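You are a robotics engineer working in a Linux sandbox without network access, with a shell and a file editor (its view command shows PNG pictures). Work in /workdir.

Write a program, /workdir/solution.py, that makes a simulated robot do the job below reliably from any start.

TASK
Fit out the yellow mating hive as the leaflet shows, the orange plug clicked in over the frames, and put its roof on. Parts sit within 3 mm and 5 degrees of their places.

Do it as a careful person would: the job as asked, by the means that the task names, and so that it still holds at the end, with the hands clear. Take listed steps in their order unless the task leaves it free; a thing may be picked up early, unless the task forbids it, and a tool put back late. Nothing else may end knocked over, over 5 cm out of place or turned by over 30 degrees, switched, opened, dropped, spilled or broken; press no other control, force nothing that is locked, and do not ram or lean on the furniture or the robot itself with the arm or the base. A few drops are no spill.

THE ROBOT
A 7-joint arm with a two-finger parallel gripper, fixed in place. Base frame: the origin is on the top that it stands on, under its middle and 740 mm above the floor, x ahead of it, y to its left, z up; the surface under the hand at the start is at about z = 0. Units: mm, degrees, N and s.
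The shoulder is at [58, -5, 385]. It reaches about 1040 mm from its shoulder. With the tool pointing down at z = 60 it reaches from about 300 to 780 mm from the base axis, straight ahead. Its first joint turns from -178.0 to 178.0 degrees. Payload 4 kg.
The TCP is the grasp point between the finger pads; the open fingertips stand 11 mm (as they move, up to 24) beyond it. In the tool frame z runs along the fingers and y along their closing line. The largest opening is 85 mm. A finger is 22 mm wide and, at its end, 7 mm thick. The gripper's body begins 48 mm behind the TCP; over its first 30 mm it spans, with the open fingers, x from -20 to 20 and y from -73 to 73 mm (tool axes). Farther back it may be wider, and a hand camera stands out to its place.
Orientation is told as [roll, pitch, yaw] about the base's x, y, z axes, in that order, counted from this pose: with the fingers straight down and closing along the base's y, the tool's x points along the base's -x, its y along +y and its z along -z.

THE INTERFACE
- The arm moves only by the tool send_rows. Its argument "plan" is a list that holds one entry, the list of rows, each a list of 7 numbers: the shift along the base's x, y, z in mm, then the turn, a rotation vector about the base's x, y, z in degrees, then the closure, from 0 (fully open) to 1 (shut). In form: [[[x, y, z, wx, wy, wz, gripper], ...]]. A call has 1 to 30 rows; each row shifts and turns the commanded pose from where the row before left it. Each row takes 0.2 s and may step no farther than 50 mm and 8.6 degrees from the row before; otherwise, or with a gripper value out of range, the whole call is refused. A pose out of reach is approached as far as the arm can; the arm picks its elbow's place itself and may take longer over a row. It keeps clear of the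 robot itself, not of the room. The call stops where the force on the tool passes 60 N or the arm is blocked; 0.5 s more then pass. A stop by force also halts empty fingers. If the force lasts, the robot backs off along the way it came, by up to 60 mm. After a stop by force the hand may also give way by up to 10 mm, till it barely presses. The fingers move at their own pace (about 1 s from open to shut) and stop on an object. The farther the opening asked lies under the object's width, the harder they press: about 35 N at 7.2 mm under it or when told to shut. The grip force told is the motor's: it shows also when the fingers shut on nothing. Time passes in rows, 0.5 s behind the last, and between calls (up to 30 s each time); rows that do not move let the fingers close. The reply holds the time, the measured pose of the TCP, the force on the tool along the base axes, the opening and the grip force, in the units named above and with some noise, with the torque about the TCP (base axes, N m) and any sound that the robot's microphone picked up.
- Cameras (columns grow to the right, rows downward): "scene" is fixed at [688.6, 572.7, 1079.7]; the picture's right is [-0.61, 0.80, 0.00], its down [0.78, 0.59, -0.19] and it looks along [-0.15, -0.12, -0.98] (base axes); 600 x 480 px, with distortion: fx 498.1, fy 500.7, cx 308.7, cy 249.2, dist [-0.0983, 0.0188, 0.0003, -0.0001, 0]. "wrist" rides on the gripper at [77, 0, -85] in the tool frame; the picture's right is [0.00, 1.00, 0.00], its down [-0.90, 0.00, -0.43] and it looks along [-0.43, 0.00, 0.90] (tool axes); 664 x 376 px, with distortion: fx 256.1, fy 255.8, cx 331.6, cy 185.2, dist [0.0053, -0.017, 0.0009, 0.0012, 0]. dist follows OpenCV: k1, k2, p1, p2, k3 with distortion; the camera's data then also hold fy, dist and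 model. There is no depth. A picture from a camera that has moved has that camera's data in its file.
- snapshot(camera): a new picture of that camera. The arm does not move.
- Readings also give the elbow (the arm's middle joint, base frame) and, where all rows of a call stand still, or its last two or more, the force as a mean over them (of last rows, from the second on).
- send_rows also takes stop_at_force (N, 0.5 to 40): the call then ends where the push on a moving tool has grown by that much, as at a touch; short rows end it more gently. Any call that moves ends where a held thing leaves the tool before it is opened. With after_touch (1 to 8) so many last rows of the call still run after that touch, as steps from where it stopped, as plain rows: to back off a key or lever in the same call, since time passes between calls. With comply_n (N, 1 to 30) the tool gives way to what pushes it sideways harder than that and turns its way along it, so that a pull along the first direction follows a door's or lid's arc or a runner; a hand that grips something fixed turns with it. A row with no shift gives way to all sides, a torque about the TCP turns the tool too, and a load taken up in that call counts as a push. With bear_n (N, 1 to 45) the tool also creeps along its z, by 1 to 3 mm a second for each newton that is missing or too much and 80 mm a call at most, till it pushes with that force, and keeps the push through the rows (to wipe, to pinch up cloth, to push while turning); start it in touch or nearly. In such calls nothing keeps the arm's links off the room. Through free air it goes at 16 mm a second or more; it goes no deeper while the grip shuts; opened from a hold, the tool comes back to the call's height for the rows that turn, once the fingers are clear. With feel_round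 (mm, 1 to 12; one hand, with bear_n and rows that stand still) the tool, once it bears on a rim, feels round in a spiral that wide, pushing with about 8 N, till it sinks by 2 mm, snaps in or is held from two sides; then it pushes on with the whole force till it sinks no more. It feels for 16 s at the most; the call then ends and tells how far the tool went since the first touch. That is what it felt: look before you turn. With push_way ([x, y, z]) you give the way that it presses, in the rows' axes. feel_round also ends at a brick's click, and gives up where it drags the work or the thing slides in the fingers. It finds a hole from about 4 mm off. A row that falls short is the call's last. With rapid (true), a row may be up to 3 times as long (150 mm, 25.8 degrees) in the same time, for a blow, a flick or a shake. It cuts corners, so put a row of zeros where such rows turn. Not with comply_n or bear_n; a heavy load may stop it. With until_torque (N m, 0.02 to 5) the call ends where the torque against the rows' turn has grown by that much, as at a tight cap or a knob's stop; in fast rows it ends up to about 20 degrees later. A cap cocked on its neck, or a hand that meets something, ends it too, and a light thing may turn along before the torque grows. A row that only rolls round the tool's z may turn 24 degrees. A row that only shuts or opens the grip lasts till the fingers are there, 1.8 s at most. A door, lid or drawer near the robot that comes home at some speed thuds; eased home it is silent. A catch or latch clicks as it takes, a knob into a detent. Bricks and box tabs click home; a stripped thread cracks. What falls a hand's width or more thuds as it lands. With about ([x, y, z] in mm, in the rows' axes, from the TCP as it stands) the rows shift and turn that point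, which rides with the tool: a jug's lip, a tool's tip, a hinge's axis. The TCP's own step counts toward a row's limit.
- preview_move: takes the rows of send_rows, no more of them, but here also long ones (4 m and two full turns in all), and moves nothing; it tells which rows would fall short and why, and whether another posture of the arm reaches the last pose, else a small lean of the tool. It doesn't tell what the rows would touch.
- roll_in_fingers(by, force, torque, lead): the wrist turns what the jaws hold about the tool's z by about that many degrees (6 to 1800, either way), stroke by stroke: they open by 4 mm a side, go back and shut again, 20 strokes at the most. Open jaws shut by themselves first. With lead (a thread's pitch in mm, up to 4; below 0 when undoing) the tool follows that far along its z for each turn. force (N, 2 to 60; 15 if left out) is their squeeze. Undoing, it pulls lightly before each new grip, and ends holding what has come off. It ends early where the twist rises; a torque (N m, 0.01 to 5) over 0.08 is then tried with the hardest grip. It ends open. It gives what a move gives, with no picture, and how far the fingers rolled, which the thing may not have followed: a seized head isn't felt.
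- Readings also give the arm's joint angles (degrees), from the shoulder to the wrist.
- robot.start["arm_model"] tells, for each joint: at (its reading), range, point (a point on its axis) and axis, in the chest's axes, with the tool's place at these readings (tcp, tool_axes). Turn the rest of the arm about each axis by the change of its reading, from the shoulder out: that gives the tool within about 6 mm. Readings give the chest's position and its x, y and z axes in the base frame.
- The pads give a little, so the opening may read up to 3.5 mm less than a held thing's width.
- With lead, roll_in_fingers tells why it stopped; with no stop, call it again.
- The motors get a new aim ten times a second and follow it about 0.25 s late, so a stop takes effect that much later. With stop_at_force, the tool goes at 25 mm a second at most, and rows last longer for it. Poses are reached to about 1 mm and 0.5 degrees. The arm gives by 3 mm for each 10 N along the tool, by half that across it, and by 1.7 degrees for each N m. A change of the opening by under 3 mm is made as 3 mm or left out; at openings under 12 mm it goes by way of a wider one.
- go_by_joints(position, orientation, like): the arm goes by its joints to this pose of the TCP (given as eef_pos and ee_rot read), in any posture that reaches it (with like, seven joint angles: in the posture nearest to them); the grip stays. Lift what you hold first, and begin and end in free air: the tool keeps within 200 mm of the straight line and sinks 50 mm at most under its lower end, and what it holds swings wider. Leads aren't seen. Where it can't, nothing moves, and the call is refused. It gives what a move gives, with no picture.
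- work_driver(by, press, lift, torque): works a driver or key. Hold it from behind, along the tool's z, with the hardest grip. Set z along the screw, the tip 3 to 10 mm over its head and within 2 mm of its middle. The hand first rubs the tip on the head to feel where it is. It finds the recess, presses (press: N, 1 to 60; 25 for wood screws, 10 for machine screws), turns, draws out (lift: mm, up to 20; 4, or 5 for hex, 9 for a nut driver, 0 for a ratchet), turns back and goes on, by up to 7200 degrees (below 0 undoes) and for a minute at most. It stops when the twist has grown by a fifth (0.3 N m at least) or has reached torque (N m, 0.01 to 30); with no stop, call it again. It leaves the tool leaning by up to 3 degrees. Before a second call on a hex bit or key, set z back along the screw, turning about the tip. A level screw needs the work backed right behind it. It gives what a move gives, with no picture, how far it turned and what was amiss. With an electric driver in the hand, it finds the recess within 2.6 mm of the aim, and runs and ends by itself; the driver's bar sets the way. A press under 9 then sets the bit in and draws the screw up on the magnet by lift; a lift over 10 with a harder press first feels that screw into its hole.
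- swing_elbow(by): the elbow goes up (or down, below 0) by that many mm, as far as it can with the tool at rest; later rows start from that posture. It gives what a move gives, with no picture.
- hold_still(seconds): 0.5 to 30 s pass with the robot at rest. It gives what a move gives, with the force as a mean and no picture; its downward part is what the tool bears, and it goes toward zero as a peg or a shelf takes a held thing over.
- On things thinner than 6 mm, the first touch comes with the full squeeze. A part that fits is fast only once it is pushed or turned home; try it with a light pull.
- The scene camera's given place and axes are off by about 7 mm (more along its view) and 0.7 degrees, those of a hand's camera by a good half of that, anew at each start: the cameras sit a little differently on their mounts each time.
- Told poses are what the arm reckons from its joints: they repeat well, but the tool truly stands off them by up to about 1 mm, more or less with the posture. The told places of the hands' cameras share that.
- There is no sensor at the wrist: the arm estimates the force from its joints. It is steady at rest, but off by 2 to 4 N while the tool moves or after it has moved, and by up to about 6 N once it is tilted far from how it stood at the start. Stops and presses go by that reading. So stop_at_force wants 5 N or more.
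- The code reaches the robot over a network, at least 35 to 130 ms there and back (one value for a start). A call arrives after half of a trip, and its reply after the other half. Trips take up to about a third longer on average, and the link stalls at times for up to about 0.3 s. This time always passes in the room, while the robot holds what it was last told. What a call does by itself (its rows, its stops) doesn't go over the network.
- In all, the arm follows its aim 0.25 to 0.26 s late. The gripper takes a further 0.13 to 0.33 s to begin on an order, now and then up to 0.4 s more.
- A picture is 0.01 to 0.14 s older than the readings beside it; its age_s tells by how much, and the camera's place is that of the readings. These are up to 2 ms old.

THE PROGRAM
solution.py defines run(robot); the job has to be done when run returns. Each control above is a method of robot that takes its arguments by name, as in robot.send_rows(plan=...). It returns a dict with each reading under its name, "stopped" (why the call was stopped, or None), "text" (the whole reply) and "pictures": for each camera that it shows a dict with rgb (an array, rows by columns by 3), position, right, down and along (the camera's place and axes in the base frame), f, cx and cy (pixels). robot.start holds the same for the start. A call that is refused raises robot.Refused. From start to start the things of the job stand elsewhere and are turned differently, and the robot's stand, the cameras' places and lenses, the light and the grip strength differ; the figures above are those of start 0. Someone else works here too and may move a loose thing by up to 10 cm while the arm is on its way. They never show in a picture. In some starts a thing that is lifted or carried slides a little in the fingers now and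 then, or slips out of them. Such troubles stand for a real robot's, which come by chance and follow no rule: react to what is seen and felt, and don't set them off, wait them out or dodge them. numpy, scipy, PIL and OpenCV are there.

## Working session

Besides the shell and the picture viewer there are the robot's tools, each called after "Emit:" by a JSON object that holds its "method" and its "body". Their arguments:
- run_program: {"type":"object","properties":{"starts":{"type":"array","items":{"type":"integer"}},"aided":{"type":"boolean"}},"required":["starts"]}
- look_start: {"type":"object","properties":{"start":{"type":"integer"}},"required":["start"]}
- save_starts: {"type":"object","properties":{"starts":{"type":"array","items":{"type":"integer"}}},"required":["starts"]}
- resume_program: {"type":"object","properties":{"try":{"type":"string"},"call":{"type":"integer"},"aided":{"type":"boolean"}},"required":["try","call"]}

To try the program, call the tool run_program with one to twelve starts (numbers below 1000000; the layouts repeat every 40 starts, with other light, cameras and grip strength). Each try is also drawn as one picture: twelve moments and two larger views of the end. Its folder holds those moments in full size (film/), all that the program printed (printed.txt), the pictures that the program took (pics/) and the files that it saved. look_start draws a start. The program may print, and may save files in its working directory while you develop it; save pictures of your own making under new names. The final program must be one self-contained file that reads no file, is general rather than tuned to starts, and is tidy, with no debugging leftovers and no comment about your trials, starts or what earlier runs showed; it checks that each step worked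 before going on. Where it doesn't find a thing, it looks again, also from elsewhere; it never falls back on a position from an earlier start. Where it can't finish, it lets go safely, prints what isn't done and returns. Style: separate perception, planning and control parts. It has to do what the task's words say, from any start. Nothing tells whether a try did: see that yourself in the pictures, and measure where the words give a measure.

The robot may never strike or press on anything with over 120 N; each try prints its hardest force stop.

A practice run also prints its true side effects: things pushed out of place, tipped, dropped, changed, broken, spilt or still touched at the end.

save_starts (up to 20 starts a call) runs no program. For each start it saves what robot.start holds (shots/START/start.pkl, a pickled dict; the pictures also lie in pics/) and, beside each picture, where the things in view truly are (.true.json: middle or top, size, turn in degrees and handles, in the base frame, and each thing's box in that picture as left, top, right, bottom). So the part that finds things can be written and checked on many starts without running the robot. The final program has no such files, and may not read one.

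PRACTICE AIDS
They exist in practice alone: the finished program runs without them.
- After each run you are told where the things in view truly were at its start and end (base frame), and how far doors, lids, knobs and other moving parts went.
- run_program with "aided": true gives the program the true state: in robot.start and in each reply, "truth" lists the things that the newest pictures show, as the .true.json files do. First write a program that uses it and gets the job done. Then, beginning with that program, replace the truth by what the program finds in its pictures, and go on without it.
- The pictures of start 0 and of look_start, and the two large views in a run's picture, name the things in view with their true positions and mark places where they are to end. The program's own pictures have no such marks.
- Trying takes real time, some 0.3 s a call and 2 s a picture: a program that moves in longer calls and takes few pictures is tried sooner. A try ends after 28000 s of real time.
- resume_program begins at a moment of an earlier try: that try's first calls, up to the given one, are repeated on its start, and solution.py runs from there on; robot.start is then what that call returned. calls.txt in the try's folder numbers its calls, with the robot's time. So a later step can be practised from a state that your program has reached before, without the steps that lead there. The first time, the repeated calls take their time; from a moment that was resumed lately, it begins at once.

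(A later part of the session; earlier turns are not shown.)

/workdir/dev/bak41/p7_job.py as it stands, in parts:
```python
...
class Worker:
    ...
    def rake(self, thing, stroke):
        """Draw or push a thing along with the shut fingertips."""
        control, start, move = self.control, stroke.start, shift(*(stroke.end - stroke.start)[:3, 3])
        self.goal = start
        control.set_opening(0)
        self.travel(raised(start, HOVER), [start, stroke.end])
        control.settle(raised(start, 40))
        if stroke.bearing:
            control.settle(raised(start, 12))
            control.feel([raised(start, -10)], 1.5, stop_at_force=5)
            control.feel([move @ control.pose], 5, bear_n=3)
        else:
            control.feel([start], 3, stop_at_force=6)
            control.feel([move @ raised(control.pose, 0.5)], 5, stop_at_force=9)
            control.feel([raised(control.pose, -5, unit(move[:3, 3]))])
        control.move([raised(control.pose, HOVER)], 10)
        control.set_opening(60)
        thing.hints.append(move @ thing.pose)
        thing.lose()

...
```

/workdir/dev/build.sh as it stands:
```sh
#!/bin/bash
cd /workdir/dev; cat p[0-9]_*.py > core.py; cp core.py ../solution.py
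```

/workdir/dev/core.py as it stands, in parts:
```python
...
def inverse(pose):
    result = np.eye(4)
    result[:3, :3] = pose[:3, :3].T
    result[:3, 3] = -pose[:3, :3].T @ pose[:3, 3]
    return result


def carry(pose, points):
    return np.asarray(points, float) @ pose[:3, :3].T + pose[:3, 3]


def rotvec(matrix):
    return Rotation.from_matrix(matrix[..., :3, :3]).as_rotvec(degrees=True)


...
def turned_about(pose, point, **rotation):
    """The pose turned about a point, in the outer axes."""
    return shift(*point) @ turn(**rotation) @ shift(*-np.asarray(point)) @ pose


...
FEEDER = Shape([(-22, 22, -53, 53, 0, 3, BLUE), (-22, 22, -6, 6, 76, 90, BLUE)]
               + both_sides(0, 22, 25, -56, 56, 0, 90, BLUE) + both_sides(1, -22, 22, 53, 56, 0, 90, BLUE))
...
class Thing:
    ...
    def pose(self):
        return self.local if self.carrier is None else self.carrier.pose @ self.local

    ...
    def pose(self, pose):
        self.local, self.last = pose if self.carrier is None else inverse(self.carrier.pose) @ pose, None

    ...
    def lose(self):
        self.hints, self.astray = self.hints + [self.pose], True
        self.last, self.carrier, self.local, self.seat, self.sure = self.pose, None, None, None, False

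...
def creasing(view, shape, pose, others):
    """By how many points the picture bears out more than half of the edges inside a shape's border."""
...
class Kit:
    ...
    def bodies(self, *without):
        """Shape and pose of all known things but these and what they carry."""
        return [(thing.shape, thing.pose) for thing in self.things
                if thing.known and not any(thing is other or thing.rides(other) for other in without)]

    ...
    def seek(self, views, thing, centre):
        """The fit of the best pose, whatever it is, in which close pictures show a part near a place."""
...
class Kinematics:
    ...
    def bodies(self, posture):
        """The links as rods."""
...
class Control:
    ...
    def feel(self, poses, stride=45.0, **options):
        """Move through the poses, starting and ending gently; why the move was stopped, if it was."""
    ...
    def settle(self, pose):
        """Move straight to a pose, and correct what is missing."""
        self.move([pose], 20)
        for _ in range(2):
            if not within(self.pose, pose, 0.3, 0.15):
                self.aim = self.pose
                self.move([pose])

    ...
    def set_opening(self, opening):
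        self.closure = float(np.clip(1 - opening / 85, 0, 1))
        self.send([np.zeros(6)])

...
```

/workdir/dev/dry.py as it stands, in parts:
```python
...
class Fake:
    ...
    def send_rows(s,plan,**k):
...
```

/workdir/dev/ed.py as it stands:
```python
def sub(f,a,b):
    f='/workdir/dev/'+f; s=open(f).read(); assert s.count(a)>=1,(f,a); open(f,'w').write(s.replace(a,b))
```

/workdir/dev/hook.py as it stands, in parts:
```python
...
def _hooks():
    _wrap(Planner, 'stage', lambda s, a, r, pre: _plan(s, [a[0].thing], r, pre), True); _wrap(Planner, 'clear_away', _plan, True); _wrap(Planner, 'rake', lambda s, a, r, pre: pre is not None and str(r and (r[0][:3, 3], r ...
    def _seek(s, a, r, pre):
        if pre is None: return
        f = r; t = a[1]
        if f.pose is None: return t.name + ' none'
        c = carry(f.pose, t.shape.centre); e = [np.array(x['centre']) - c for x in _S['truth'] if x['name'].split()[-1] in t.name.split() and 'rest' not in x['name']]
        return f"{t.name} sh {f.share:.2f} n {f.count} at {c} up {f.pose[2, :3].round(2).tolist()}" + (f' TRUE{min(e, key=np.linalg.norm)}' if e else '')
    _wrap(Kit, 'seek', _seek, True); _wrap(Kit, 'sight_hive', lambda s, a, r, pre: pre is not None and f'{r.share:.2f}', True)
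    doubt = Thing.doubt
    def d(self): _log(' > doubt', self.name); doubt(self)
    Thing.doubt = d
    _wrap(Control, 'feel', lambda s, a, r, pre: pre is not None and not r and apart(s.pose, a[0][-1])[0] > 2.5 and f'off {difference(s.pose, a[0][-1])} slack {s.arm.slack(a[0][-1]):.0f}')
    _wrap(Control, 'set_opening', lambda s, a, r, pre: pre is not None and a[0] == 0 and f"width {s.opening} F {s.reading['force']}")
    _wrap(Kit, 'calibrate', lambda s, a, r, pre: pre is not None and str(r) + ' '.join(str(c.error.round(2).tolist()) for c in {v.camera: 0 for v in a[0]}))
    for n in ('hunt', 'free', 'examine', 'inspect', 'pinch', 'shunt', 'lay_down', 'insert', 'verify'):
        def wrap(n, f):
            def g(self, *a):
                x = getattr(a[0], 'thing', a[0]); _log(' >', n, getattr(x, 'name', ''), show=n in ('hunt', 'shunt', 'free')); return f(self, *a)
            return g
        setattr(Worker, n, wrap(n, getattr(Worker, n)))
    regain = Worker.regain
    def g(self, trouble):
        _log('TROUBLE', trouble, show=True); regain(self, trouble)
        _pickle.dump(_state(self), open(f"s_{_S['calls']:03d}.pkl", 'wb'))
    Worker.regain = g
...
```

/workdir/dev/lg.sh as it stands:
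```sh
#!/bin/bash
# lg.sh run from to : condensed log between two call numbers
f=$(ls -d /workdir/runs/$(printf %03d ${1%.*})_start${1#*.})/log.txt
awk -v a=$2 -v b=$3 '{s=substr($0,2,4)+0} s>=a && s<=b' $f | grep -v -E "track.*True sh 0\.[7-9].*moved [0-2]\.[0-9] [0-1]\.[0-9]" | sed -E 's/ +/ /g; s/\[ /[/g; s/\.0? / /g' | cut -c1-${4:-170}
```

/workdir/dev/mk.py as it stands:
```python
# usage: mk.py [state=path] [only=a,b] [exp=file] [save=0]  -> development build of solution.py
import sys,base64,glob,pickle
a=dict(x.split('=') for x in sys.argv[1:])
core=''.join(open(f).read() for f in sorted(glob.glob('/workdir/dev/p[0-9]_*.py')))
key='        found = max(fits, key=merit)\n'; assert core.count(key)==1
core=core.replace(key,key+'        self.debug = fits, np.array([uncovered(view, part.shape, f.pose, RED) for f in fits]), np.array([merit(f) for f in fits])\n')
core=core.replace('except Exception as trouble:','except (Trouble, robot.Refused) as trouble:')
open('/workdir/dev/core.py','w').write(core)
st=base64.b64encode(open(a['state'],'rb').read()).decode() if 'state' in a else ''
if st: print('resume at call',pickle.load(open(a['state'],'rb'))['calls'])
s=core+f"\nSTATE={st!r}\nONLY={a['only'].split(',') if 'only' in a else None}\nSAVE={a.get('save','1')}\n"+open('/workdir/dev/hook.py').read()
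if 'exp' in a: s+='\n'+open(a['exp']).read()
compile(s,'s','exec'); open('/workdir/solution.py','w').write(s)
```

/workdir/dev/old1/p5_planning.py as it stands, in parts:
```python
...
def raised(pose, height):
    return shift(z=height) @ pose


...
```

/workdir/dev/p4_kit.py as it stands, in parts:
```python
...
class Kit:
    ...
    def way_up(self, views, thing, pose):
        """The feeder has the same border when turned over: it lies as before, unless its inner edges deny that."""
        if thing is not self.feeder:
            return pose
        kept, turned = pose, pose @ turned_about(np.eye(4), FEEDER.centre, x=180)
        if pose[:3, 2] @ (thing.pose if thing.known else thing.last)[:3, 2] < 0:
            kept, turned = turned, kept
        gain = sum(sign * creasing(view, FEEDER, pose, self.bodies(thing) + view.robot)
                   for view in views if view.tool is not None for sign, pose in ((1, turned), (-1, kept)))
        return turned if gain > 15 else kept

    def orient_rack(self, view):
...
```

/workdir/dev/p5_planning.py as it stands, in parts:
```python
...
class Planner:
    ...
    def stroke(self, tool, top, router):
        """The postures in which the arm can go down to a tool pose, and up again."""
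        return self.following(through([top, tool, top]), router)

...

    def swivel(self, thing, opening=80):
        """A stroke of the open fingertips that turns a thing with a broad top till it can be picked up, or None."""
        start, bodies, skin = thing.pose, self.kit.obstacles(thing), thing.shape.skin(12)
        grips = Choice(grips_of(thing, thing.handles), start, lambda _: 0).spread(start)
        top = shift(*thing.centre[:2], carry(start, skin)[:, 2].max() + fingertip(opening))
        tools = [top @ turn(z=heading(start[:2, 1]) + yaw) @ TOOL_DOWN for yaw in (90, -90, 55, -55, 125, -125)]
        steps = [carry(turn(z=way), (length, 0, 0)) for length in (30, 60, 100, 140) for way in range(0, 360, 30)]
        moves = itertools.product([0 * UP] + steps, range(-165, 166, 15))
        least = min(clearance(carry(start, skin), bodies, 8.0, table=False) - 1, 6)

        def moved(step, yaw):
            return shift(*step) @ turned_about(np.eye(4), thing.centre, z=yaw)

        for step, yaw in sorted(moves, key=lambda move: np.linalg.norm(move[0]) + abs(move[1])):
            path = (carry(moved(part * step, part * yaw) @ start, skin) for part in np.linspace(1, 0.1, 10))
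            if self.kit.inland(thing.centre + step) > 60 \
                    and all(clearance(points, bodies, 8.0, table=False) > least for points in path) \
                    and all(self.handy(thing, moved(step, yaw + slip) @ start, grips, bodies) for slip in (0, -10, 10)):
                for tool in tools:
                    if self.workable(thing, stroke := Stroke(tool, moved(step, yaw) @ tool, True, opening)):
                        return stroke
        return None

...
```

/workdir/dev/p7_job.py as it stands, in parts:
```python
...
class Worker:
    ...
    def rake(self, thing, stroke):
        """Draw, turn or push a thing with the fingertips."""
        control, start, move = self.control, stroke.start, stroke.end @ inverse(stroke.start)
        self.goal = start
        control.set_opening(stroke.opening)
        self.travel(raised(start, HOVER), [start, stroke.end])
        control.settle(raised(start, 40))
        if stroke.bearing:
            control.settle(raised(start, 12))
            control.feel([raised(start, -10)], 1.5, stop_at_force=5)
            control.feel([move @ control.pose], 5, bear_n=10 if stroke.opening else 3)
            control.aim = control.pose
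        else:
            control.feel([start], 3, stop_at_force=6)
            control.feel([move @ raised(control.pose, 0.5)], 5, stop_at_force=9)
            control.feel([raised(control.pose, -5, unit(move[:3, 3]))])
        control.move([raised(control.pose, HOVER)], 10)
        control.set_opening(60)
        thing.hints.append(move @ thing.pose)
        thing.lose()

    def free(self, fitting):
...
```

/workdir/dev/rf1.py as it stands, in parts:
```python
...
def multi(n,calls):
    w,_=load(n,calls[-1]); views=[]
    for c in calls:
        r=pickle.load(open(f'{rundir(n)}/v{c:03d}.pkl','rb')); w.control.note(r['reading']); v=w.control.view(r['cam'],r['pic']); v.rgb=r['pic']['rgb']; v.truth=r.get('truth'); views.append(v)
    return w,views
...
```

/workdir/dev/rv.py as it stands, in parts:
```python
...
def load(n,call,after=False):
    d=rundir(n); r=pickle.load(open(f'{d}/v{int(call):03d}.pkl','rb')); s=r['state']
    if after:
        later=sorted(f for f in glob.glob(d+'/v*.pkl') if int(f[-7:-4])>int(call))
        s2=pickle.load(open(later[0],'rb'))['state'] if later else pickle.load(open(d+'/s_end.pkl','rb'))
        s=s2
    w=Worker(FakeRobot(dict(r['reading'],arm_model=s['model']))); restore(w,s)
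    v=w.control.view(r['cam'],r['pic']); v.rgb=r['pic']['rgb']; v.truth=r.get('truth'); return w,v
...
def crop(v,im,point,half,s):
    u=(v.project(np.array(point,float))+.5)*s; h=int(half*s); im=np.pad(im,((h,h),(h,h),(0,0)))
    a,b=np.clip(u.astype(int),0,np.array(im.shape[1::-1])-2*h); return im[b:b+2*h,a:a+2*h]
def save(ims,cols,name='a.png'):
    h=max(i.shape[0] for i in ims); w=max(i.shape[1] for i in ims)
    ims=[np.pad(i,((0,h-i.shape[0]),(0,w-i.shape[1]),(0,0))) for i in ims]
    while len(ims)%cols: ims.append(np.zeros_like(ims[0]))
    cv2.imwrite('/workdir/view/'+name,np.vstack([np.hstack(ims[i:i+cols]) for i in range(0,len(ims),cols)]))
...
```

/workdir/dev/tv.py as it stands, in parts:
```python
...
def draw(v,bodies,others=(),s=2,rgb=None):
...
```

Emit:
{"method": "resume_program", "body": {"try": "051_start215", "call": 114, "aided": true}}

```text
start 215: the program ran to its end; ended at 978 s after 376 calls; force stops 0; side effects: none; picture: runs/053_start215/film.png
truly, at the start (base frame, mm): yellow mating hive middle [501.0, 474.0, 57.0], turned -175.0 degrees; little comb frame middle [321.0, 550.0, 51.0], turned -178.0 degrees; little comb frame middle [281.0, 549.0, 51.0], turned -178.0 degrees; little comb frame middle [241.0, 547.0, 51.0], turned -178.0 degrees; little comb frame middle [201.0, 546.0, 51.0], turned -178.0 degrees; white queen excluder middle [163.0, 545.0, 55.0], turned -178.0 degrees; red entrance gate middle [106.0, 240.0, 3.0], turned 81.0 degrees; blue bee feeder middle [363.0, 327.0, 45.0], turned -88.0 degrees; plywood crown board middle [875.0, 280.0, 12.0], turned -62.0 degrees; tin hive roof middle [786.0, 540.0, 31.0], turned 176.0 degrees; orange cell plug middle [156.0, 388.0, 14.0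], turned -94.0 degrees; wooden plug rest middle [230.0, 295.0, 12.0], turned 180.0 degrees; slotted frame holder middle [225.0, 547.0, 15.0], turned -178.0 degrees
truly, at the end (base frame, mm): yellow mating hive middle [501.0, 474.0, 57.0], turned -176.0 degrees; little comb frame middle [321.0, 550.0, 51.0], turned -178.0 degrees; little comb frame middle [281.0, 549.0, 51.0], turned -178.0 degrees; little comb frame middle [241.0, 547.0, 51.0], turned -178.0 degrees; little comb frame middle [201.0, 546.0, 51.0], turned -178.0 degrees; white queen excluder middle [163.0, 545.0, 55.0], turned -178.0 degrees; red entrance gate middle [548.0, 548.0, 52.0], turned -176.0 degrees; blue bee feeder middle [425.0, 453.0, 57.0], turned 5.0 degrees; plywood crown board middle [875.0, 280.0, 12.0], turned -62.0 degrees; tin hive roof middle [786.0, 540.0, 31.0], turned 176.0 degrees; orange cell plug middle [156.0, 388.0, 14.0], turned -94.0 degrees; slotted frame holder middle [225.0, 547.0, 15.0], turned -178.0 degrees; wooden plug rest middle [217.0, 296.0, 12.0], turned 177.0 degrees; hive leaflet middle [502.0, 52.0, 133.0], turned 172.0 degrees
[116  164s]  > hunt feeder
[126  176s]  > free feeder
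[138  212s]  > hunt feeder
[148  236s]  > free feeder
[160  269s] TROUBLE it slipped out of the fingers
[180  295s] TROUBLE the feeder could not be gripped
[183  298s]  > hunt feeder
[201  329s]  > free feeder
[214  364s] TROUBLE it slipped out of the fingers
[217  366s]  > free feeder
[229  392s] TROUBLE it slipped out of the fingers
[237  402s]  > free feeder
[250  444s] TROUBLE it slipped out of the fingers
[253  446s]  > free feeder
[263  474s] TROUBLE it slipped out of the fingers
[266  477s]  > free feeder
[278  512s] TROUBLE it slipped out of the fingers
[284  517s]  > free feeder
[297  551s] TROUBLE it slipped out of the fingers
[300  554s]  > free feeder
[311  579s] TROUBLE it slipped out of the fingers
[314  582s]  > free feeder
[336  656s] TROUBLE it slipped out of the fingers
[342  661s]  > free feeder
[356  703s] TROUBLE it slipped out of the fingers
[379  756s] TROUBLE the feeder could not be gripped
[382  759s]  > hunt feeder
[407  818s] TROUBLE the feeder could not be gripped
[410  822s]  > hunt feeder
[428  856s]  > free feeder
[441  895s] TROUBLE it slipped out of the fingers
[490  978s] END cpu 149 shots 49
```

```bash
cd /workdir/dev; ./lg.sh 53.215 147 262 190 | grep -E "rake|seek|clear_away|plan feeder c|TROUBLE|feel off|! |set_open|track feeder" | head -50; python - <<'EOF'
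import glob,pickle
last=None
for f in sorted(glob.glob('/workdir/runs/053_start215/v*.pkl')):
    d=pickle.load(open(f,'rb')); tr=d.get('truth') or []
    s=[(t['centre'],t['yaw']) for t in tr if 'feeder' in t['name']],[(t['centre']) for t in tr if 'rest' in t['name']]
    if s[0] and s[1] and s!=last: print(f[-7:-4],s); last=s
EOF
```

```text
[148 236s] seek feeder sh 0.92 n 463 at [300 241.7 25.4] up [1.0, -0.01, 0.0] TRUE[0 0.3 -0.4] (6.1s)
[148 236s] clear_away feeder None (2.8s)
[148 236s] rake (array([300 , 241.7, 63.1]), array([326 , 256.7, 63.1])) 
[158 258s] ! send_rows {'stop_at_force': 5} stopped in row 10: touch [] F [-0.5, -1.1, -0.4] z 63.2
[160 268s] ! send_rows {'bear_n': 10} stopped in row 4: the held thing left the tool [] F [-0.8, 1.2, -0.2] z 63.5
[160 269s] TROUBLE it slipped out of the fingers
[163 271s] track feeder S True sh 0.90 n 82 moved 11.1 13.7 TRUE[-0 1.6 0 ] 
[166 274s] plan feeder cost 8.9 w12 gc1.4 tw0 open 30/24 way [0 1 1.] tilt 50->40 entry 116 
[178 292s] set_opening width 0 F [-0.4, 0.6, -0.2] 
[180 295s] TROUBLE the feeder could not be gripped
[194 311s] seek feeder sh 0.89 n 564 at [309.5 235.1 27.1] up [1.0, -0.02, -0.0] TRUE[-0.5 -0.1 -2.1] (6.1s)
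[194 311s] plan feeder cost 11.2 w12 gc0.8 tw0 open 30/24 way [0 1 1.] tilt 55->35 entry 116 
[199 328s] track feeder W True sh 0.86 n 210 moved 0.4 180 TRUE[-0.7 0.3 -0.1] 
[201 329s] clear_away feeder None (2.4s)
[201 329s] rake (array([309.7, 234.7, 63.3]), array([335.7, 249.7, 63.3])) 
[212 351s] ! send_rows {'stop_at_force': 5} stopped in row 11: touch [] F [0.3, -0.1, 1.2] z 62.8
[214 360s] ! send_rows {'bear_n': 10} stopped in row 15: the held thing left the tool [] F [-1.9, -0.3, -0.2] z 63.1
[214 364s] TROUBLE it slipped out of the fingers
[217 366s] clear_away feeder None (2.3s)
[217 366s] rake (array([309.7, 234.7, 63.3]), array([335.7, 249.7, 63.3])) 
[227 381s] ! send_rows {'stop_at_force': 5} stopped in row 11: touch [] F [0.4, -1.3, 0.6] z 62.8
[229 390s] ! send_rows {'bear_n': 10} stopped in row 8: the held thing left the tool [] F [0.0, -1.2, 0.7] z 63.5
[229 392s] TROUBLE it slipped out of the fingers
[232 395s] track feeder S True sh 0.86 n 86 moved 7.5 6.1 TRUE[0.1 1.1 0 ] 
[237 402s] clear_away feeder None (2.3s)
[237 402s] rake (array([316.7, 236.9, 63.2]), array([316.7, 236.9, 63.2])) 
[246 421s] ! send_rows {'stop_at_force': 5} stopped in row 11: touch [] F [-0.7, -0.5, 1.7] z 62.9
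[249 443s] feel off [2 1.8 -1.1 0.3 -0.3 -0.4] slack 91 
[250 443s] ! send_rows {} stopped in row 3: the held thing left the tool [] F [-0.3, -0.3, -0.3] z 77.5
[250 444s] TROUBLE it slipped out of the fingers
[253 446s] clear_away feeder None (2.5s)
[253 446s] rake (array([316.7, 236.9, 63.2]), array([316.7, 236.9, 63.2])) 
[261 459s] ! send_rows {'stop_at_force': 5} stopped in row 11: touch [] F [0.0, -0.2, 3.5] z 63.1
116 ([([375.0, 259.0, 25.0], 82.0)], [[230.0, 295.0, 12.0]])
138 ([([300.0, 242.0, 25.0], 89.0)], [[224.0, 297.0, 12.0]])
163 ([([310.0, 248.0, 25.0], 102.0)], [[224.0, 297.0, 12.0]])
183 ([([309.0, 235.0, 25.0], 99.0)], [[224.0, 297.0, 12.0]])
217 ([([313.0, 237.0, 25.0], 103.0)], [[224.0, 297.0, 12.0]])
232 ([([317.0, 238.0, 25.0], 105.0)], [[224.0, 297.0, 12.0]])
253 ([([316.0, 240.0, 25.0], 112.0)], [[224.0, 297.0, 12.0]])
266 ([([316.0, 241.0, 25.0], 116.0)], [[224.0, 297.0, 12.0]])
281 ([([314.0, 242.0, 25.0], 125.0)], [[224.0, 297.0, 12.0]])
300 ([([311.0, 244.0, 25.0], 133.0)], [[224.0, 297.0, 12.0]])
314 ([([312.0, 243.0, 25.0], 135.0)], [[224.0, 297.0, 12.0]])
339 ([([325.0, 267.0, 25.0], 56.0)], [[224.0, 297.0, 12.0]])
359 ([([325.0, 270.0, 25.0], 13.0)], [[224.0, 297.0, 12.0]])
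382 ([([308.0, 271.0, 25.0], 5.0)], [[224.0, 297.0, 12.0]])
410 ([([288.0, 269.0, 25.0], 7.0)], [[217.0, 296.0, 12.0]])
444 ([([312.0, 261.0, 25.0], -30.0)], [[217.0, 296.0, 12.0]])
472 ([([425.0, 452.0, 171.0], 4.0)], [[217.0, 296.0, 12.0]])
478 ([([423.0, 453.0, 142.0], 4.0)], [[217.0, 296.0, 12.0]])
485 ([([425.0, 453.0, 57.0], 5.0)], [[217.0, 296.0, 12.0]])
```

```bash
cd /workdir/dev; cat > e.py <<'EOF'
from ed import sub
sub('p5_planning.py','def swivel(self, thing, opening=80):','def swivel(self, thing, opening=78):')
sub('p7_job.py','''5, bear_n=10 if stroke.opening else 3)''','''5, bear_n=3)''')
sub('p7_job.py','''        control.settle(raised(start, 40))
        if stroke.bearing:
''','''        control.settle(raised(start, 40))
        thing.hints.append(move @ thing.pose)
        thing.lose()
        if stroke.bearing:
''')
sub('p7_job.py','''        control.set_opening(60)
        thing.hints.append(move @ thing.pose)
        thing.lose()
''','''        control.set_opening(60)
''')
sub('hook.py',"(r[0][:3, 3], r[1][:3, 3])","(r[0][:3, 3], r[1][:3, 3], rotvec(r[1] @ inverse(r[0]))[2].round())")
EOF
python e.py; grep -n "def creasing" -A16 p3_vision.py; python mk.py state=../runs/051_start215/s_114.pkl only=feeder
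```

```text
254:def creasing(view, shape, pose, others):
255-    """By how many points the picture bears out more than half of the edges inside a shape's border."""
256-    outline = Outline(view, shape, pose, others, spacing=2.5)
257-    if outline.border.all():
258-        return 0.0
259-    offset, merit = outline.match(view, 2)
260-    return (ramp(merit - 0.25, 0.25) * ramp(1.3 - np.abs(offset), 0.8) - 0.5)[~outline.border].sum()
261-
262-
263-def novelty(view, shape, pose, old, others):
264-    """The share of a shape's outline that lies off the outline that it has in an old pose."""
265-    new, known = Outline(view, shape, pose, others, 3).uv, Outline(view, shape, old, others, 1).uv
266-    return (cdist(new, known).min(1) > 1.1).mean() if len(new) and len(known) else 1.0
267-
268-
269-def uncovered(view, shape, pose, material):
270-    """How many pixels have the colour of a material though the shape would not show there."""
resume at call 114
```

Emit:
{"method": "resume_program", "body": {"try": "051_start215", "call": 114, "aided": true}}

```text
start 215: the program ran to its end; ended at 641 s after 245 calls; force stops 0; side effects: none; picture: runs/054_start215/film.png
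truly, at the start (base frame, mm): yellow mating hive middle [501.0, 474.0, 57.0], turned -175.0 degrees; little comb frame middle [321.0, 550.0, 51.0], turned -178.0 degrees; little comb frame middle [281.0, 549.0, 51.0], turned -178.0 degrees; little comb frame middle [241.0, 547.0, 51.0], turned -178.0 degrees; little comb frame middle [201.0, 546.0, 51.0], turned -178.0 degrees; white queen excluder middle [163.0, 545.0, 55.0], turned -178.0 degrees; red entrance gate middle [106.0, 240.0, 3.0], turned 81.0 degrees; blue bee feeder middle [363.0, 327.0, 45.0], turned -88.0 degrees; plywood crown board middle [875.0, 280.0, 12.0], turned -62.0 degrees; tin hive roof middle [786.0, 540.0, 31.0], turned 176.0 degrees; orange cell plug middle [156.0, 388.0, 14.0], turned -94.0 degrees; wooden plug rest middle [230.0, 295.0, 12.0], turned 180.0 degrees; slotted frame holder middle [225.0, 547.0, 15.0], turned -178.0 degrees
truly, at the end (base frame, mm): yellow mating hive middle [501.0, 474.0, 57.0], turned -176.0 degrees; little comb frame middle [321.0, 550.0, 51.0], turned -178.0 degrees; little comb frame middle [281.0, 549.0, 51.0], turned -178.0 degrees; little comb frame middle [241.0, 547.0, 51.0], turned -178.0 degrees; little comb frame middle [201.0, 546.0, 51.0], turned -178.0 degrees; white queen excluder middle [163.0, 545.0, 55.0], turned -178.0 degrees; red entrance gate middle [548.0, 548.0, 52.0], turned -176.0 degrees; blue bee feeder middle [425.0, 453.0, 57.0], turned 4.0 degrees; plywood crown board middle [875.0, 280.0, 12.0], turned -62.0 degrees; tin hive roof middle [786.0, 540.0, 31.0], turned 176.0 degrees; orange cell plug middle [156.0, 388.0, 14.0], turned -94.0 degrees; slotted frame holder middle [225.0, 547.0, 15.0], turned -178.0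 degrees; hive leaflet middle [469.0, 58.0, 133.0], turned 176.0 degrees
[116  164s]  > hunt feeder
[125  176s]  > free feeder
[137  212s]  > hunt feeder
[162  266s] TROUBLE the feeder could not be gripped
[165  268s]  > hunt feeder
[191  322s] TROUBLE the feeder could not be gripped
[194  324s]  > hunt feeder
[210  356s]  > free feeder
[229  407s]  > hunt feeder
[240  421s]  > free feeder
[253  458s]  > hunt feeder
[263  470s]  > free feeder
[278  512s]  > hunt feeder
[359  641s] END cpu 113 shots 41
```

```bash
cd /workdir/dev; ./lg.sh 54.215 125 300 190 | grep -E "rake|seek|plan feeder c|TROUBLE|! |set_open|track feeder" | head -50; cat > ft.py <<'EOF'
import glob,pickle,sys
last=None
for f in sorted(glob.glob(f'/workdir/runs/{sys.argv[1]}/v*.pkl')):
    d=pickle.load(open(f,'rb')); tr=d.get('truth') or []
    s=[(t['centre'],t['yaw']) for t in tr if sys.argv[2] in t['name']]
    if s and s!=last: print(f[-7:-4],s); last=s
EOF
python ft.py 054_start215 feeder; ls ../runs/054_start215/v*.pkl | xargs -n1 basename | tr '\n' ' '
```

```text
[125 176s] seek feeder sh 0.88 n 424 at [375.2 258.3 25.6] up [-1.0, 0.0, -0.0] TRUE[-0.2 0.7 -0.6] (6.3s)
[125 176s] rake (array([461.3, 304.2, 27.3]), array([374.7, 254.2, 27.3]), np.float64(0.0)) (3.9s)
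[126 194s] set_opening width 0 F [-1.1, -1.5, -1.6] 
[147 236s] seek feeder sh 0.91 n 466 at [300.5 242.2 25.4] up [1.0, 0.01, -0.01] TRUE[0.5 0.8 -0.4] (6.4s)
[147 236s] plan feeder cost 9.3 w12 gc1.4 tw0 open 30/24 way [0 1 1.] tilt 50->40 entry 116 
[160 262s] set_opening width 0 F [-1.9, -0.1, -1.7] 
[162 266s] TROUBLE the feeder could not be gripped
[174 282s] seek feeder sh 0.82 n 547 at [301.9 231.4 27.1] up [1.0, 0.02, -0.02] TRUE[0.1 0.6 -2.1] (6.6s)
[174 282s] plan feeder cost 11.6 w12 gc0.8 tw0 open 30/24 way [0 1 1.] tilt 55->35 entry 116 
[189 318s] set_opening width 0 F [0.9, 0.4, -2.8] 
[191 322s] TROUBLE the feeder could not be gripped
[203 338s] seek feeder sh 0.86 n 553 at [301.3 211.6 27.2] up [1.0, 0.01, -0.01] TRUE[-0.3 0.4 -2.2] (6.6s)
[203 338s] plan feeder cost 11.3 w12 gc0.8 tw0 open 30/24 way [0 1 1.] tilt 55->35 entry 116 
[208 355s] track feeder W True sh 0.76 n 209 moved 0.2 180 TRUE[-0.4 0.4 -0 ] 
[210 356s] rake (array([301.4, 211.6, 64 ]), array([301.4, 241.6, 64 ]), np.float64(90.0)) 
[221 378s] ! send_rows {'stop_at_force': 5} stopped in row 11: touch [] F [-1.7, -1.5, 2.7] z 63.5
[240 421s] seek feeder sh 0.90 n 529 at [312.7 219.5 25.7] up [-1.0, -0.0, 0.0] TRUE[0.3 0.5 -0.7] (6.3s)
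[240 421s] rake (array([317.9, 154.3, 49.2]), array([306.8, 293.9, 49.2]), np.float64(0.0)) (4.8s)
[241 438s] set_opening width 0 F [-2.7, -0.8, 0.8] 
[247 444s] ! send_rows {'stop_at_force': 6} stopped in row 10: touch [] F [-0.7, 0.1, 0.9] z 65.6
[263 470s] seek feeder sh 0.77 n 490 at [303.8 349.7 25.4] up [1.0, -0.0, 0.03] TRUE[0.2 1.3 -0.4] (6.1s)
[263 470s] rake (array([303.8, 349.7, 63.9]), array([303.8, 349.7, 63.9]), np.float64(45.0)) 
[272 494s] ! send_rows {'stop_at_force': 5} stopped in row 11: touch [] F [-0.6, -1.2, 0.9] z 63.4
[287 523s] seek feeder sh 0.89 n 526 at [306.3 346.6 26.1] up [1.0, -0.0, 0.0] TRUE[-0.3 0.4 -1.1] (5.8s)
[294 552s] track feeder W True sh 0.57 n 198 moved 0.5 0.2 TRUE[-0.6 0.3 -0.4] 
116 [([375.0, 259.0, 25.0], 82.0)]
137 [([301.0, 243.0, 25.0], 89.0)]
165 [([302.0, 232.0, 25.0], 88.0)]
194 [([301.0, 212.0, 25.0], 88.0)]
229 [([313.0, 220.0, 25.0], 98.0)]
253 [([304.0, 351.0, 25.0], 92.0)]
278 [([306.0, 347.0, 25.0], 107.0)]
308 [([306.0, 387.0, 74.0], -40.0)]
317 [([306.0, 386.0, 45.0], -40.0)]
341 [([423.0, 452.0, 173.0], 4.0)]
347 [([424.0, 452.0, 142.0], 4.0)]
354 [([425.0, 454.0, 57.0], 4.0)]
358 [([425.0, 453.0, 57.0], 4.0)]
v116.pkl v119.pkl v122.pkl v125.pkl v137.pkl v140.pkl v144.pkl v147.pkl v152.pkl v165.pkl v168.pkl v171.pkl v174.pkl v181.pkl v194.pkl v197.pkl v200.pkl v203.pkl v208.pkl v210.pkl v229.pkl v232.pkl v236.pkl v240.pkl v253.pkl v257.pkl v260.pkl v263.pkl v278.pkl v281.pkl v284.pkl v287.pkl v294.pkl v308.pkl v317.pkl v320.pkl v324.pkl v341.pkl v347.pkl v354.pkl v358.pkl 
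```

```bash
cd /workdir/dev; export OMP_NUM_THREADS=1; python mk.py >/dev/null; cat > wu.py <<'EOF'
from rf1 import *
ims=[]
for n,calls in (('54.215',(119,122,125)),('54.215',(140,144,147)),('54.215',(168,171,174)),('54.215',(197,200,203)),('54.215',(152,)),('54.215',(181,)),('54.215',(208,))):
    w,views=multi(n,calls); k=w.kit; t=k.feeder
    tr=[x for v in views for x in v.truth if 'feeder' in x['name']][0]
    if not t.known:
        f=k.seek(views,t,np.array(tr['centre'][:2])); p=f.pose
    else: p=t.pose
    if p[1,2]>0: p=p@turned_about(np.eye(4),FEEDER.centre,x=180)
    q=p@turned_about(np.eye(4),FEEDER.centre,x=180)
    print(calls,'opens',p[:3,2].round(1),[(round(creasing(v,FEEDER,p,k.bodies(t)+v.robot),1),round(creasing(v,FEEDER,q,k.bodies(t)+v.robot),1)) for v in views])
    ims+=[crop(v,draw(v,[(t.shape,p)],k.bodies(t),s=2),carry(p,t.shape.centre),75,2) for v in views]
save(ims,5)
EOF
python wu.py
```

```text
(119, 122, 125) opens [-0.1 -1.  -0. ] [(np.float64(25.8), np.float64(19.1)), (0.0, 0.0), (np.float64(19.9), np.float64(16.7))]
(140, 144, 147) opens [-0. -1.  0.] [(0.0, 0.0), (np.float64(42.4), np.float64(39.3)), (np.float64(20.3), np.float64(20.3))]
(168, 171, 174) opens [-0. -1.  0.] [(0.0, 0.0), (np.float64(45.3), np.float64(49.9)), (np.float64(31.7), np.float64(32.0))]
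(197, 200, 203) opens [-0. -1.  0.] [(0.0, 0.0), (np.float64(48.4), np.float64(46.7)), (np.float64(35.5), np.float64(32.6))]
(152,) opens [-0. -1.  0.] [(np.float64(-22.5), np.float64(-25.9))]
(181,) opens [-0. -1.  0.] [(np.float64(-22.0), np.float64(-30.1))]
(208,) opens [-0. -1.  0.] [(np.float64(-22.0), np.float64(-41.1))]
```

View /workdir/view/a.png

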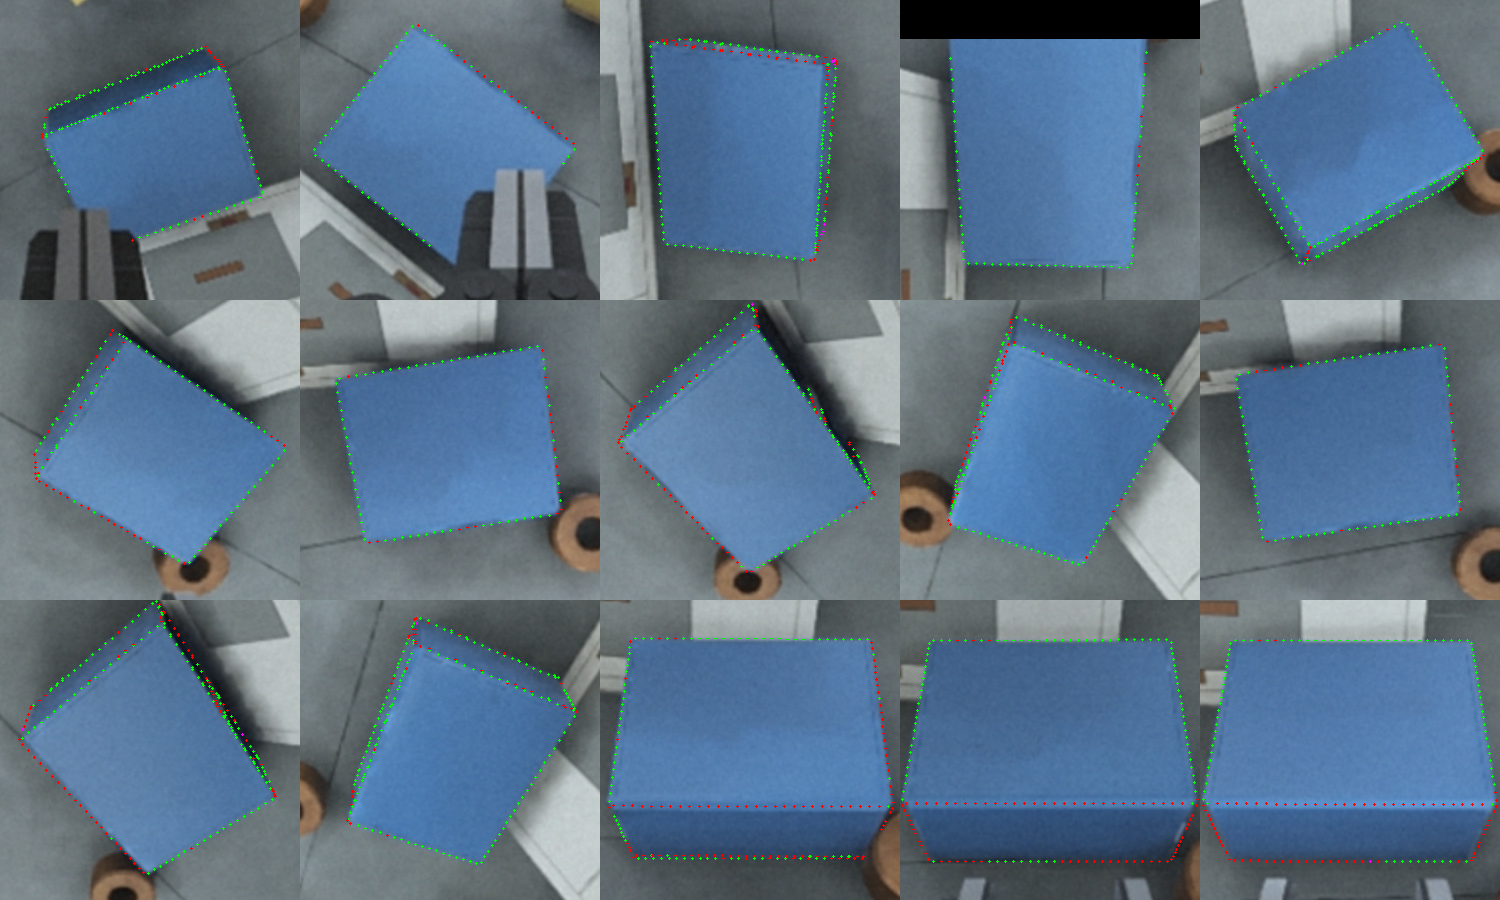

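```bash
cd /workdir/dev; cat > e.py <<'EOF'
from ed import sub
sub('p4_kit.py','''        return turned if gain > 15 else kept
''','''        return turned if gain > (15 if abs(pose[2, 2]) > 0.5 else 2.5) else kept
''')
EOF
python e.py; cat > ../solution.py <<'EOF'
def run(robot):
    g=1-78/85
    def yaw():
        r=robot.snapshot(camera='wrist'); return [(t['centre'],t['yaw']) for t in r.get('truth',[]) if 'feeder' in t['name']]
    print(yaw())
    for n,step in ((3,1),(3,-1),(6,1),(6,-1),(10,1),(10,-1),(6,3),(6,-3),(16,1.5),(16,-1.5)):
        left=int(round(45/abs(step))); out=[]
        while left>0:
            k=min(left,30); left-=k
            r=robot.send_rows(plan=[[[0,0,0,0,0,step,g]]*k],bear_n=n); out.append(r['stopped'])
        print(n,step,out,'tool',r['ee_rot'][2],r['eef_pos'][2],r['force'],r['gripper_width'],yaw())
EOF
```

```text
(no output)
```

Emit:
{"method": "resume_program", "body": {"try": "054_start215", "call": 272, "aided": true}}

```text
start 215: the program ran to its end; ended at 573 s after 27 calls; force stops 0; side effects: pw feeder is still touched; picture: runs/055_start215/film.png
truly, at the start (base frame, mm): yellow mating hive middle [501.0, 474.0, 57.0], turned -175.0 degrees; little comb frame middle [321.0, 550.0, 51.0], turned -178.0 degrees; little comb frame middle [281.0, 549.0, 51.0], turned -178.0 degrees; little comb frame middle [241.0, 547.0, 51.0], turned -178.0 degrees; little comb frame middle [201.0, 546.0, 51.0], turned -178.0 degrees; white queen excluder middle [163.0, 545.0, 55.0], turned -178.0 degrees; red entrance gate middle [106.0, 240.0, 3.0], turned 81.0 degrees; blue bee feeder middle [363.0, 327.0, 45.0], turned -88.0 degrees; plywood crown board middle [875.0, 280.0, 12.0], turned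 -62.0 degrees; tin hive roof middle [786.0, 540.0, 31.0], turned 176.0 degrees; orange cell plug middle [156.0, 388.0, 14.0], turned -94.0 degrees; wooden plug rest middle [230.0, 295.0, 12.0], turned 180.0 degrees; slotted frame holder middle [225.0, 547.0, 15.0], turned -178.0 degrees
truly, at the end (base frame, mm): yellow mating hive middle [501.0, 474.0, 57.0], turned -176.0 degrees; little comb frame middle [321.0, 550.0, 51.0], turned -178.0 degrees; little comb frame middle [281.0, 549.0, 51.0], turned -178.0 degrees; little comb frame middle [241.0, 547.0, 51.0], turned -178.0 degrees; little comb frame middle [201.0, 546.0, 51.0], turned -178.0 degrees; white queen excluder middle [163.0, 545.0, 55.0], turned -178.0 degrees; red entrance gate middle [548.0, 548.0, 52.0], turned -176.0 degrees; blue bee feeder middle [332.0, 359.0, 25.0], turned -135.0 degrees; plywood crown board middle [875.0, 280.0, 12.0], turned -62.0 degrees; tin hive roof middle [786.0, 540.0, 31.0], turned 176.0 degrees; orange cell plug middle [156.0, 388.0, 14.0], turned -94.0 degrees; wooden plug rest middle [224.0, 297.0, 12.0], turned 179.0 degrees; slotted frame holder middle [225.0, 547.0, 15.0], turned -178.0 degrees; hive leaflet middle [469.0, 58.0, 133.0], turned 176.0 degrees
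[([304.0, 351.0, 25.0], 168.0)]
3 1 [None, None] tool -42.5 63.6 [-1.0, -0.9, 1.0] 78.4 [([306.0, 347.0, 25.0], 128.0)]
3 -1 [None, None] tool -87.0 63.5 [-1.6, -1.3, 3.2] 78.4 [([304.0, 348.0, 25.0], 13.0)]
6 1 [None, None] tool -42.7 63.3 [-0.6, -0.8, 5.7] 78.8 [([310.0, 347.0, 25.0], 87.0)]
6 -1 [None, None] tool -87.3 63.3 [-0.6, -1.7, 5.8] 78.8 [([308.0, 346.0, 25.0], 56.0)]
10 1 [None, None] tool -42.7 61.8 [0.4, -0.4, 7.9] 76.8 [([312.0, 352.0, 25.0], 2.0)]
10 -1 ['stopped in row 25: the held thing left the tool; the commanded pose is now the measured one', None] tool -79.8 63.4 [0.0, 1.1, 8.5] 78.8 [([317.0, 353.0, 25.0], 68.0)]
6 3 [None] tool -35.1 63.4 [-1.8, 0.0, 5.6] 78.8 [([323.0, 352.0, 25.0], 83.0)]
6 -3 [None] tool -79.8 63.1 [0.3, -0.9, 6.5] 78.8 [([320.0, 341.0, 25.0], -10.0)]
16 1.5 [None] tool -35.2 62.9 [0.9, 0.0, 11.9] 75.7 [([331.0, 360.0, 25.0], 62.0)]
16 -1.5 ['stopped in row 4: the held thing left the tool; the commanded pose is now the measured one'] tool -37.8 61.0 [-1.4, -1.2, 2.7] 80.0 [([332.0, 359.0, 25.0], -112.0)]
```

```bash
cd /workdir; ls runs/055_start215/pics | grep png | tr '\n' ' '; cat dev/pm.py; python dev/pm.py runs/055_start215 0 9999 4 380 && echo ok
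```

```text
316_wrist.png 319_wrist.png 323_wrist.png 326_wrist.png 329_wrist.png 333_wrist.png 336_wrist.png 338_wrist.png 340_wrist.png 342_wrist.png 344_wrist.png # pm.py <try> from to [cols] [width]: montage of a try's own pictures
import cv2,glob,sys,numpy as np
d,a,b=sys.argv[1],int(sys.argv[2]),int(sys.argv[3]); cols=int(sys.argv[4]) if len(sys.argv)>4 else 4; W=int(sys.argv[5]) if len(sys.argv)>5 else 400
fs=[f for f in sorted(glob.glob(f'/workdir/runs/{d}/pics/*.png')) if a<=int(f.split('/')[-1][:3])<=b]
H=int(W*0.57); ims=[]
for f in fs:
    im=cv2.imread(f); im=cv2.resize(im,(W,int(W*im.shape[0]/im.shape[1])),interpolation=cv2.INTER_AREA)
    c=np.zeros((H,W,3),np.uint8); h=min(H,im.shape[0]); c[:h]=im[:h]
    cv2.putText(c,f.split('/')[-1][:-4],(4,14),0,0.5,(0,255,255),1); ims.append(c)
while len(ims)%cols: ims.append(ims[0]*0)
cv2.imwrite('/workdir/view/a.png',np.vstack([np.hstack(ims[i:i+cols]) for i in range(0,len(ims),cols)])); print(len(fs))Traceback (most recent call last):
  File "/workdir/dev/pm.py", line 11, in <module>
    cv2.imwrite('/workdir/view/a.png',np.vstack([np.hstack(ims[i:i+cols]) for i in range(0,len(ims),cols)])); print(len(fs))
                                      ~~~~~~~~~^^^^^^^^^^^^^^^^^^^^^^^^^^^^^^^^^^^^^^^^^^^^^^^^^^^^^^^^^^^^
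    return _nx.concatenate(arrs, 0, dtype=dtype, casting=casting)
           ~~~~~~~~~~~~~~~^^^^^^^^^^^^^^^^^^^^^^^^^^^^^^^^^^^^^^^
ValueError: need at least one array to concatenate
```

```bash
cd /workdir; python dev/pm.py 055_start215 0 9999 4 330 && echo ok
```

```text
11
ok
```

View /workdir/view/a.png

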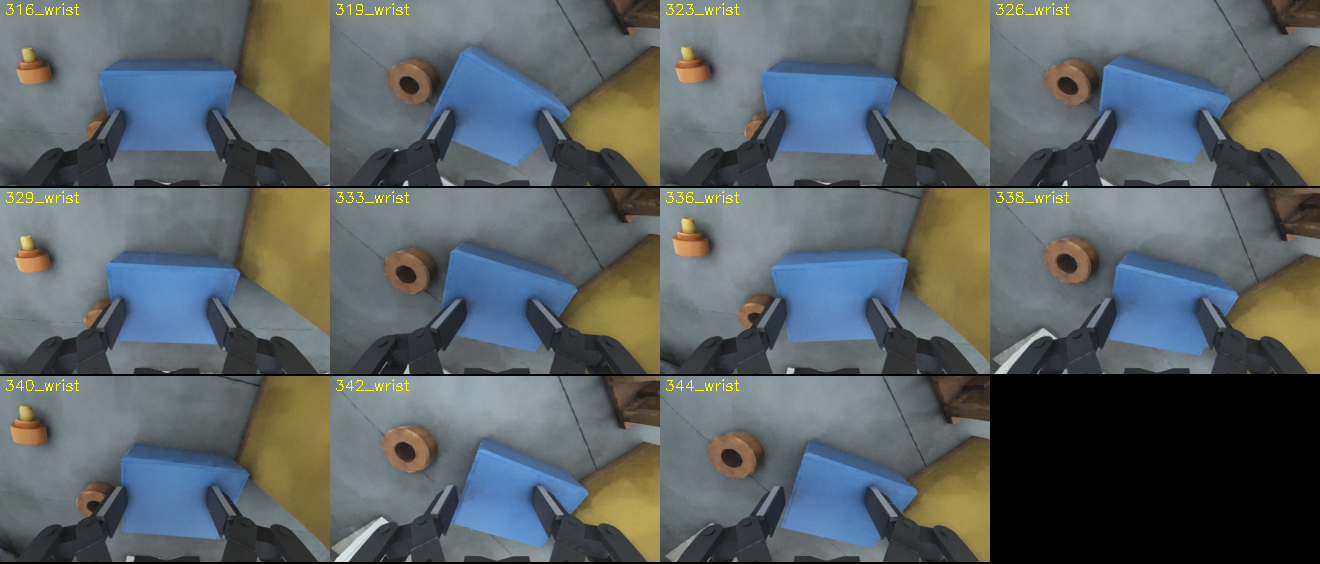

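```bash
cd /workdir/dev; cat > e.py <<'EOF'
from ed import sub
sub('p7_job.py','''            control.feel([move @ control.pose], 5, bear_n=3)
''','''            stride, force = (15, 6) if stroke.opening else (5, 3)
            control.feel([move @ control.pose], stride, bear_n=force)
''')
EOF
python e.py; python mk.py > /dev/null; cat ../runs/051_start213/printed.txt | cut -c1-140 | head -50; python ft.py 051_start213 rest
```

```text
[ 63   94s] TROUBLE it slipped out of the fingers
[ 66   96s]  > hunt gate
[132  184s] PRACTICE DROP feeder in hive [-38.3 168.1 148.4] width 0.0
[132  184s] TROUBLE practice drop
[135  185s]  > hunt feeder
[157  221s] TROUBLE it slipped out of the fingers
[160  222s]  > hunt feeder
[468  610s] PRACTICE DROP crown board in hive [-50.   -0.2 144.9] width 0.0
[468  610s] TROUBLE practice drop
[471  612s]  > hunt crown board
[573  784s] PRACTICE DROP plug in hive [-207.4  -50.9  174. ] width 0.0
[573  784s] TROUBLE practice drop
[576  786s]  > hunt plug
[663  907s] PRACTICE DROP roof in hive [-103.4  110.5  261.5] width 0.0
[663  907s] TROUBLE practice drop
[666  908s]  > hunt roof
[690  948s] TROUBLE it slipped out of the fingers
[693  949s]  > hunt roof
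[740 1021s] END cpu 150 shots 118
005 [([230.0, 295.0, 12.0], 180.0)]
666 [([265.0, 137.0, 24.0], -50.0)]
```

```bash
cd /workdir/dev; ./build.sh; python lint.py; cp ../solution.py final_v3.py; head -30 ../solution.py; grep -c "" ../solution.py; grep -n -i -E "practice|truth|debug|start [0-9]" ../solution.py
```

```text
unused def run
2848 lines; long: [] triple blank 0
import collections
import contextlib
import functools
import itertools
import re
import warnings

import cv2
import numpy as np
from scipy.ndimage import gaussian_filter
from scipy.optimize import least_squares
from scipy.spatial.distance import cdist
from scipy.spatial.transform import Rotation

# =============================================================================
# Geometry: poses are 4 x 4 matrices, lengths are mm, angles are degrees
# =============================================================================

UP = np.array([0.0, 0.0, 1.0])


def shift(x=0.0, y=0.0, z=0.0):
    pose = np.eye(4)
    pose[:3, 3] = x, y, z
    return pose


def turn(x=0.0, y=0.0, z=0.0):
    """The turn by a rotation vector."""
    pose = np.eye(4)
2848
```

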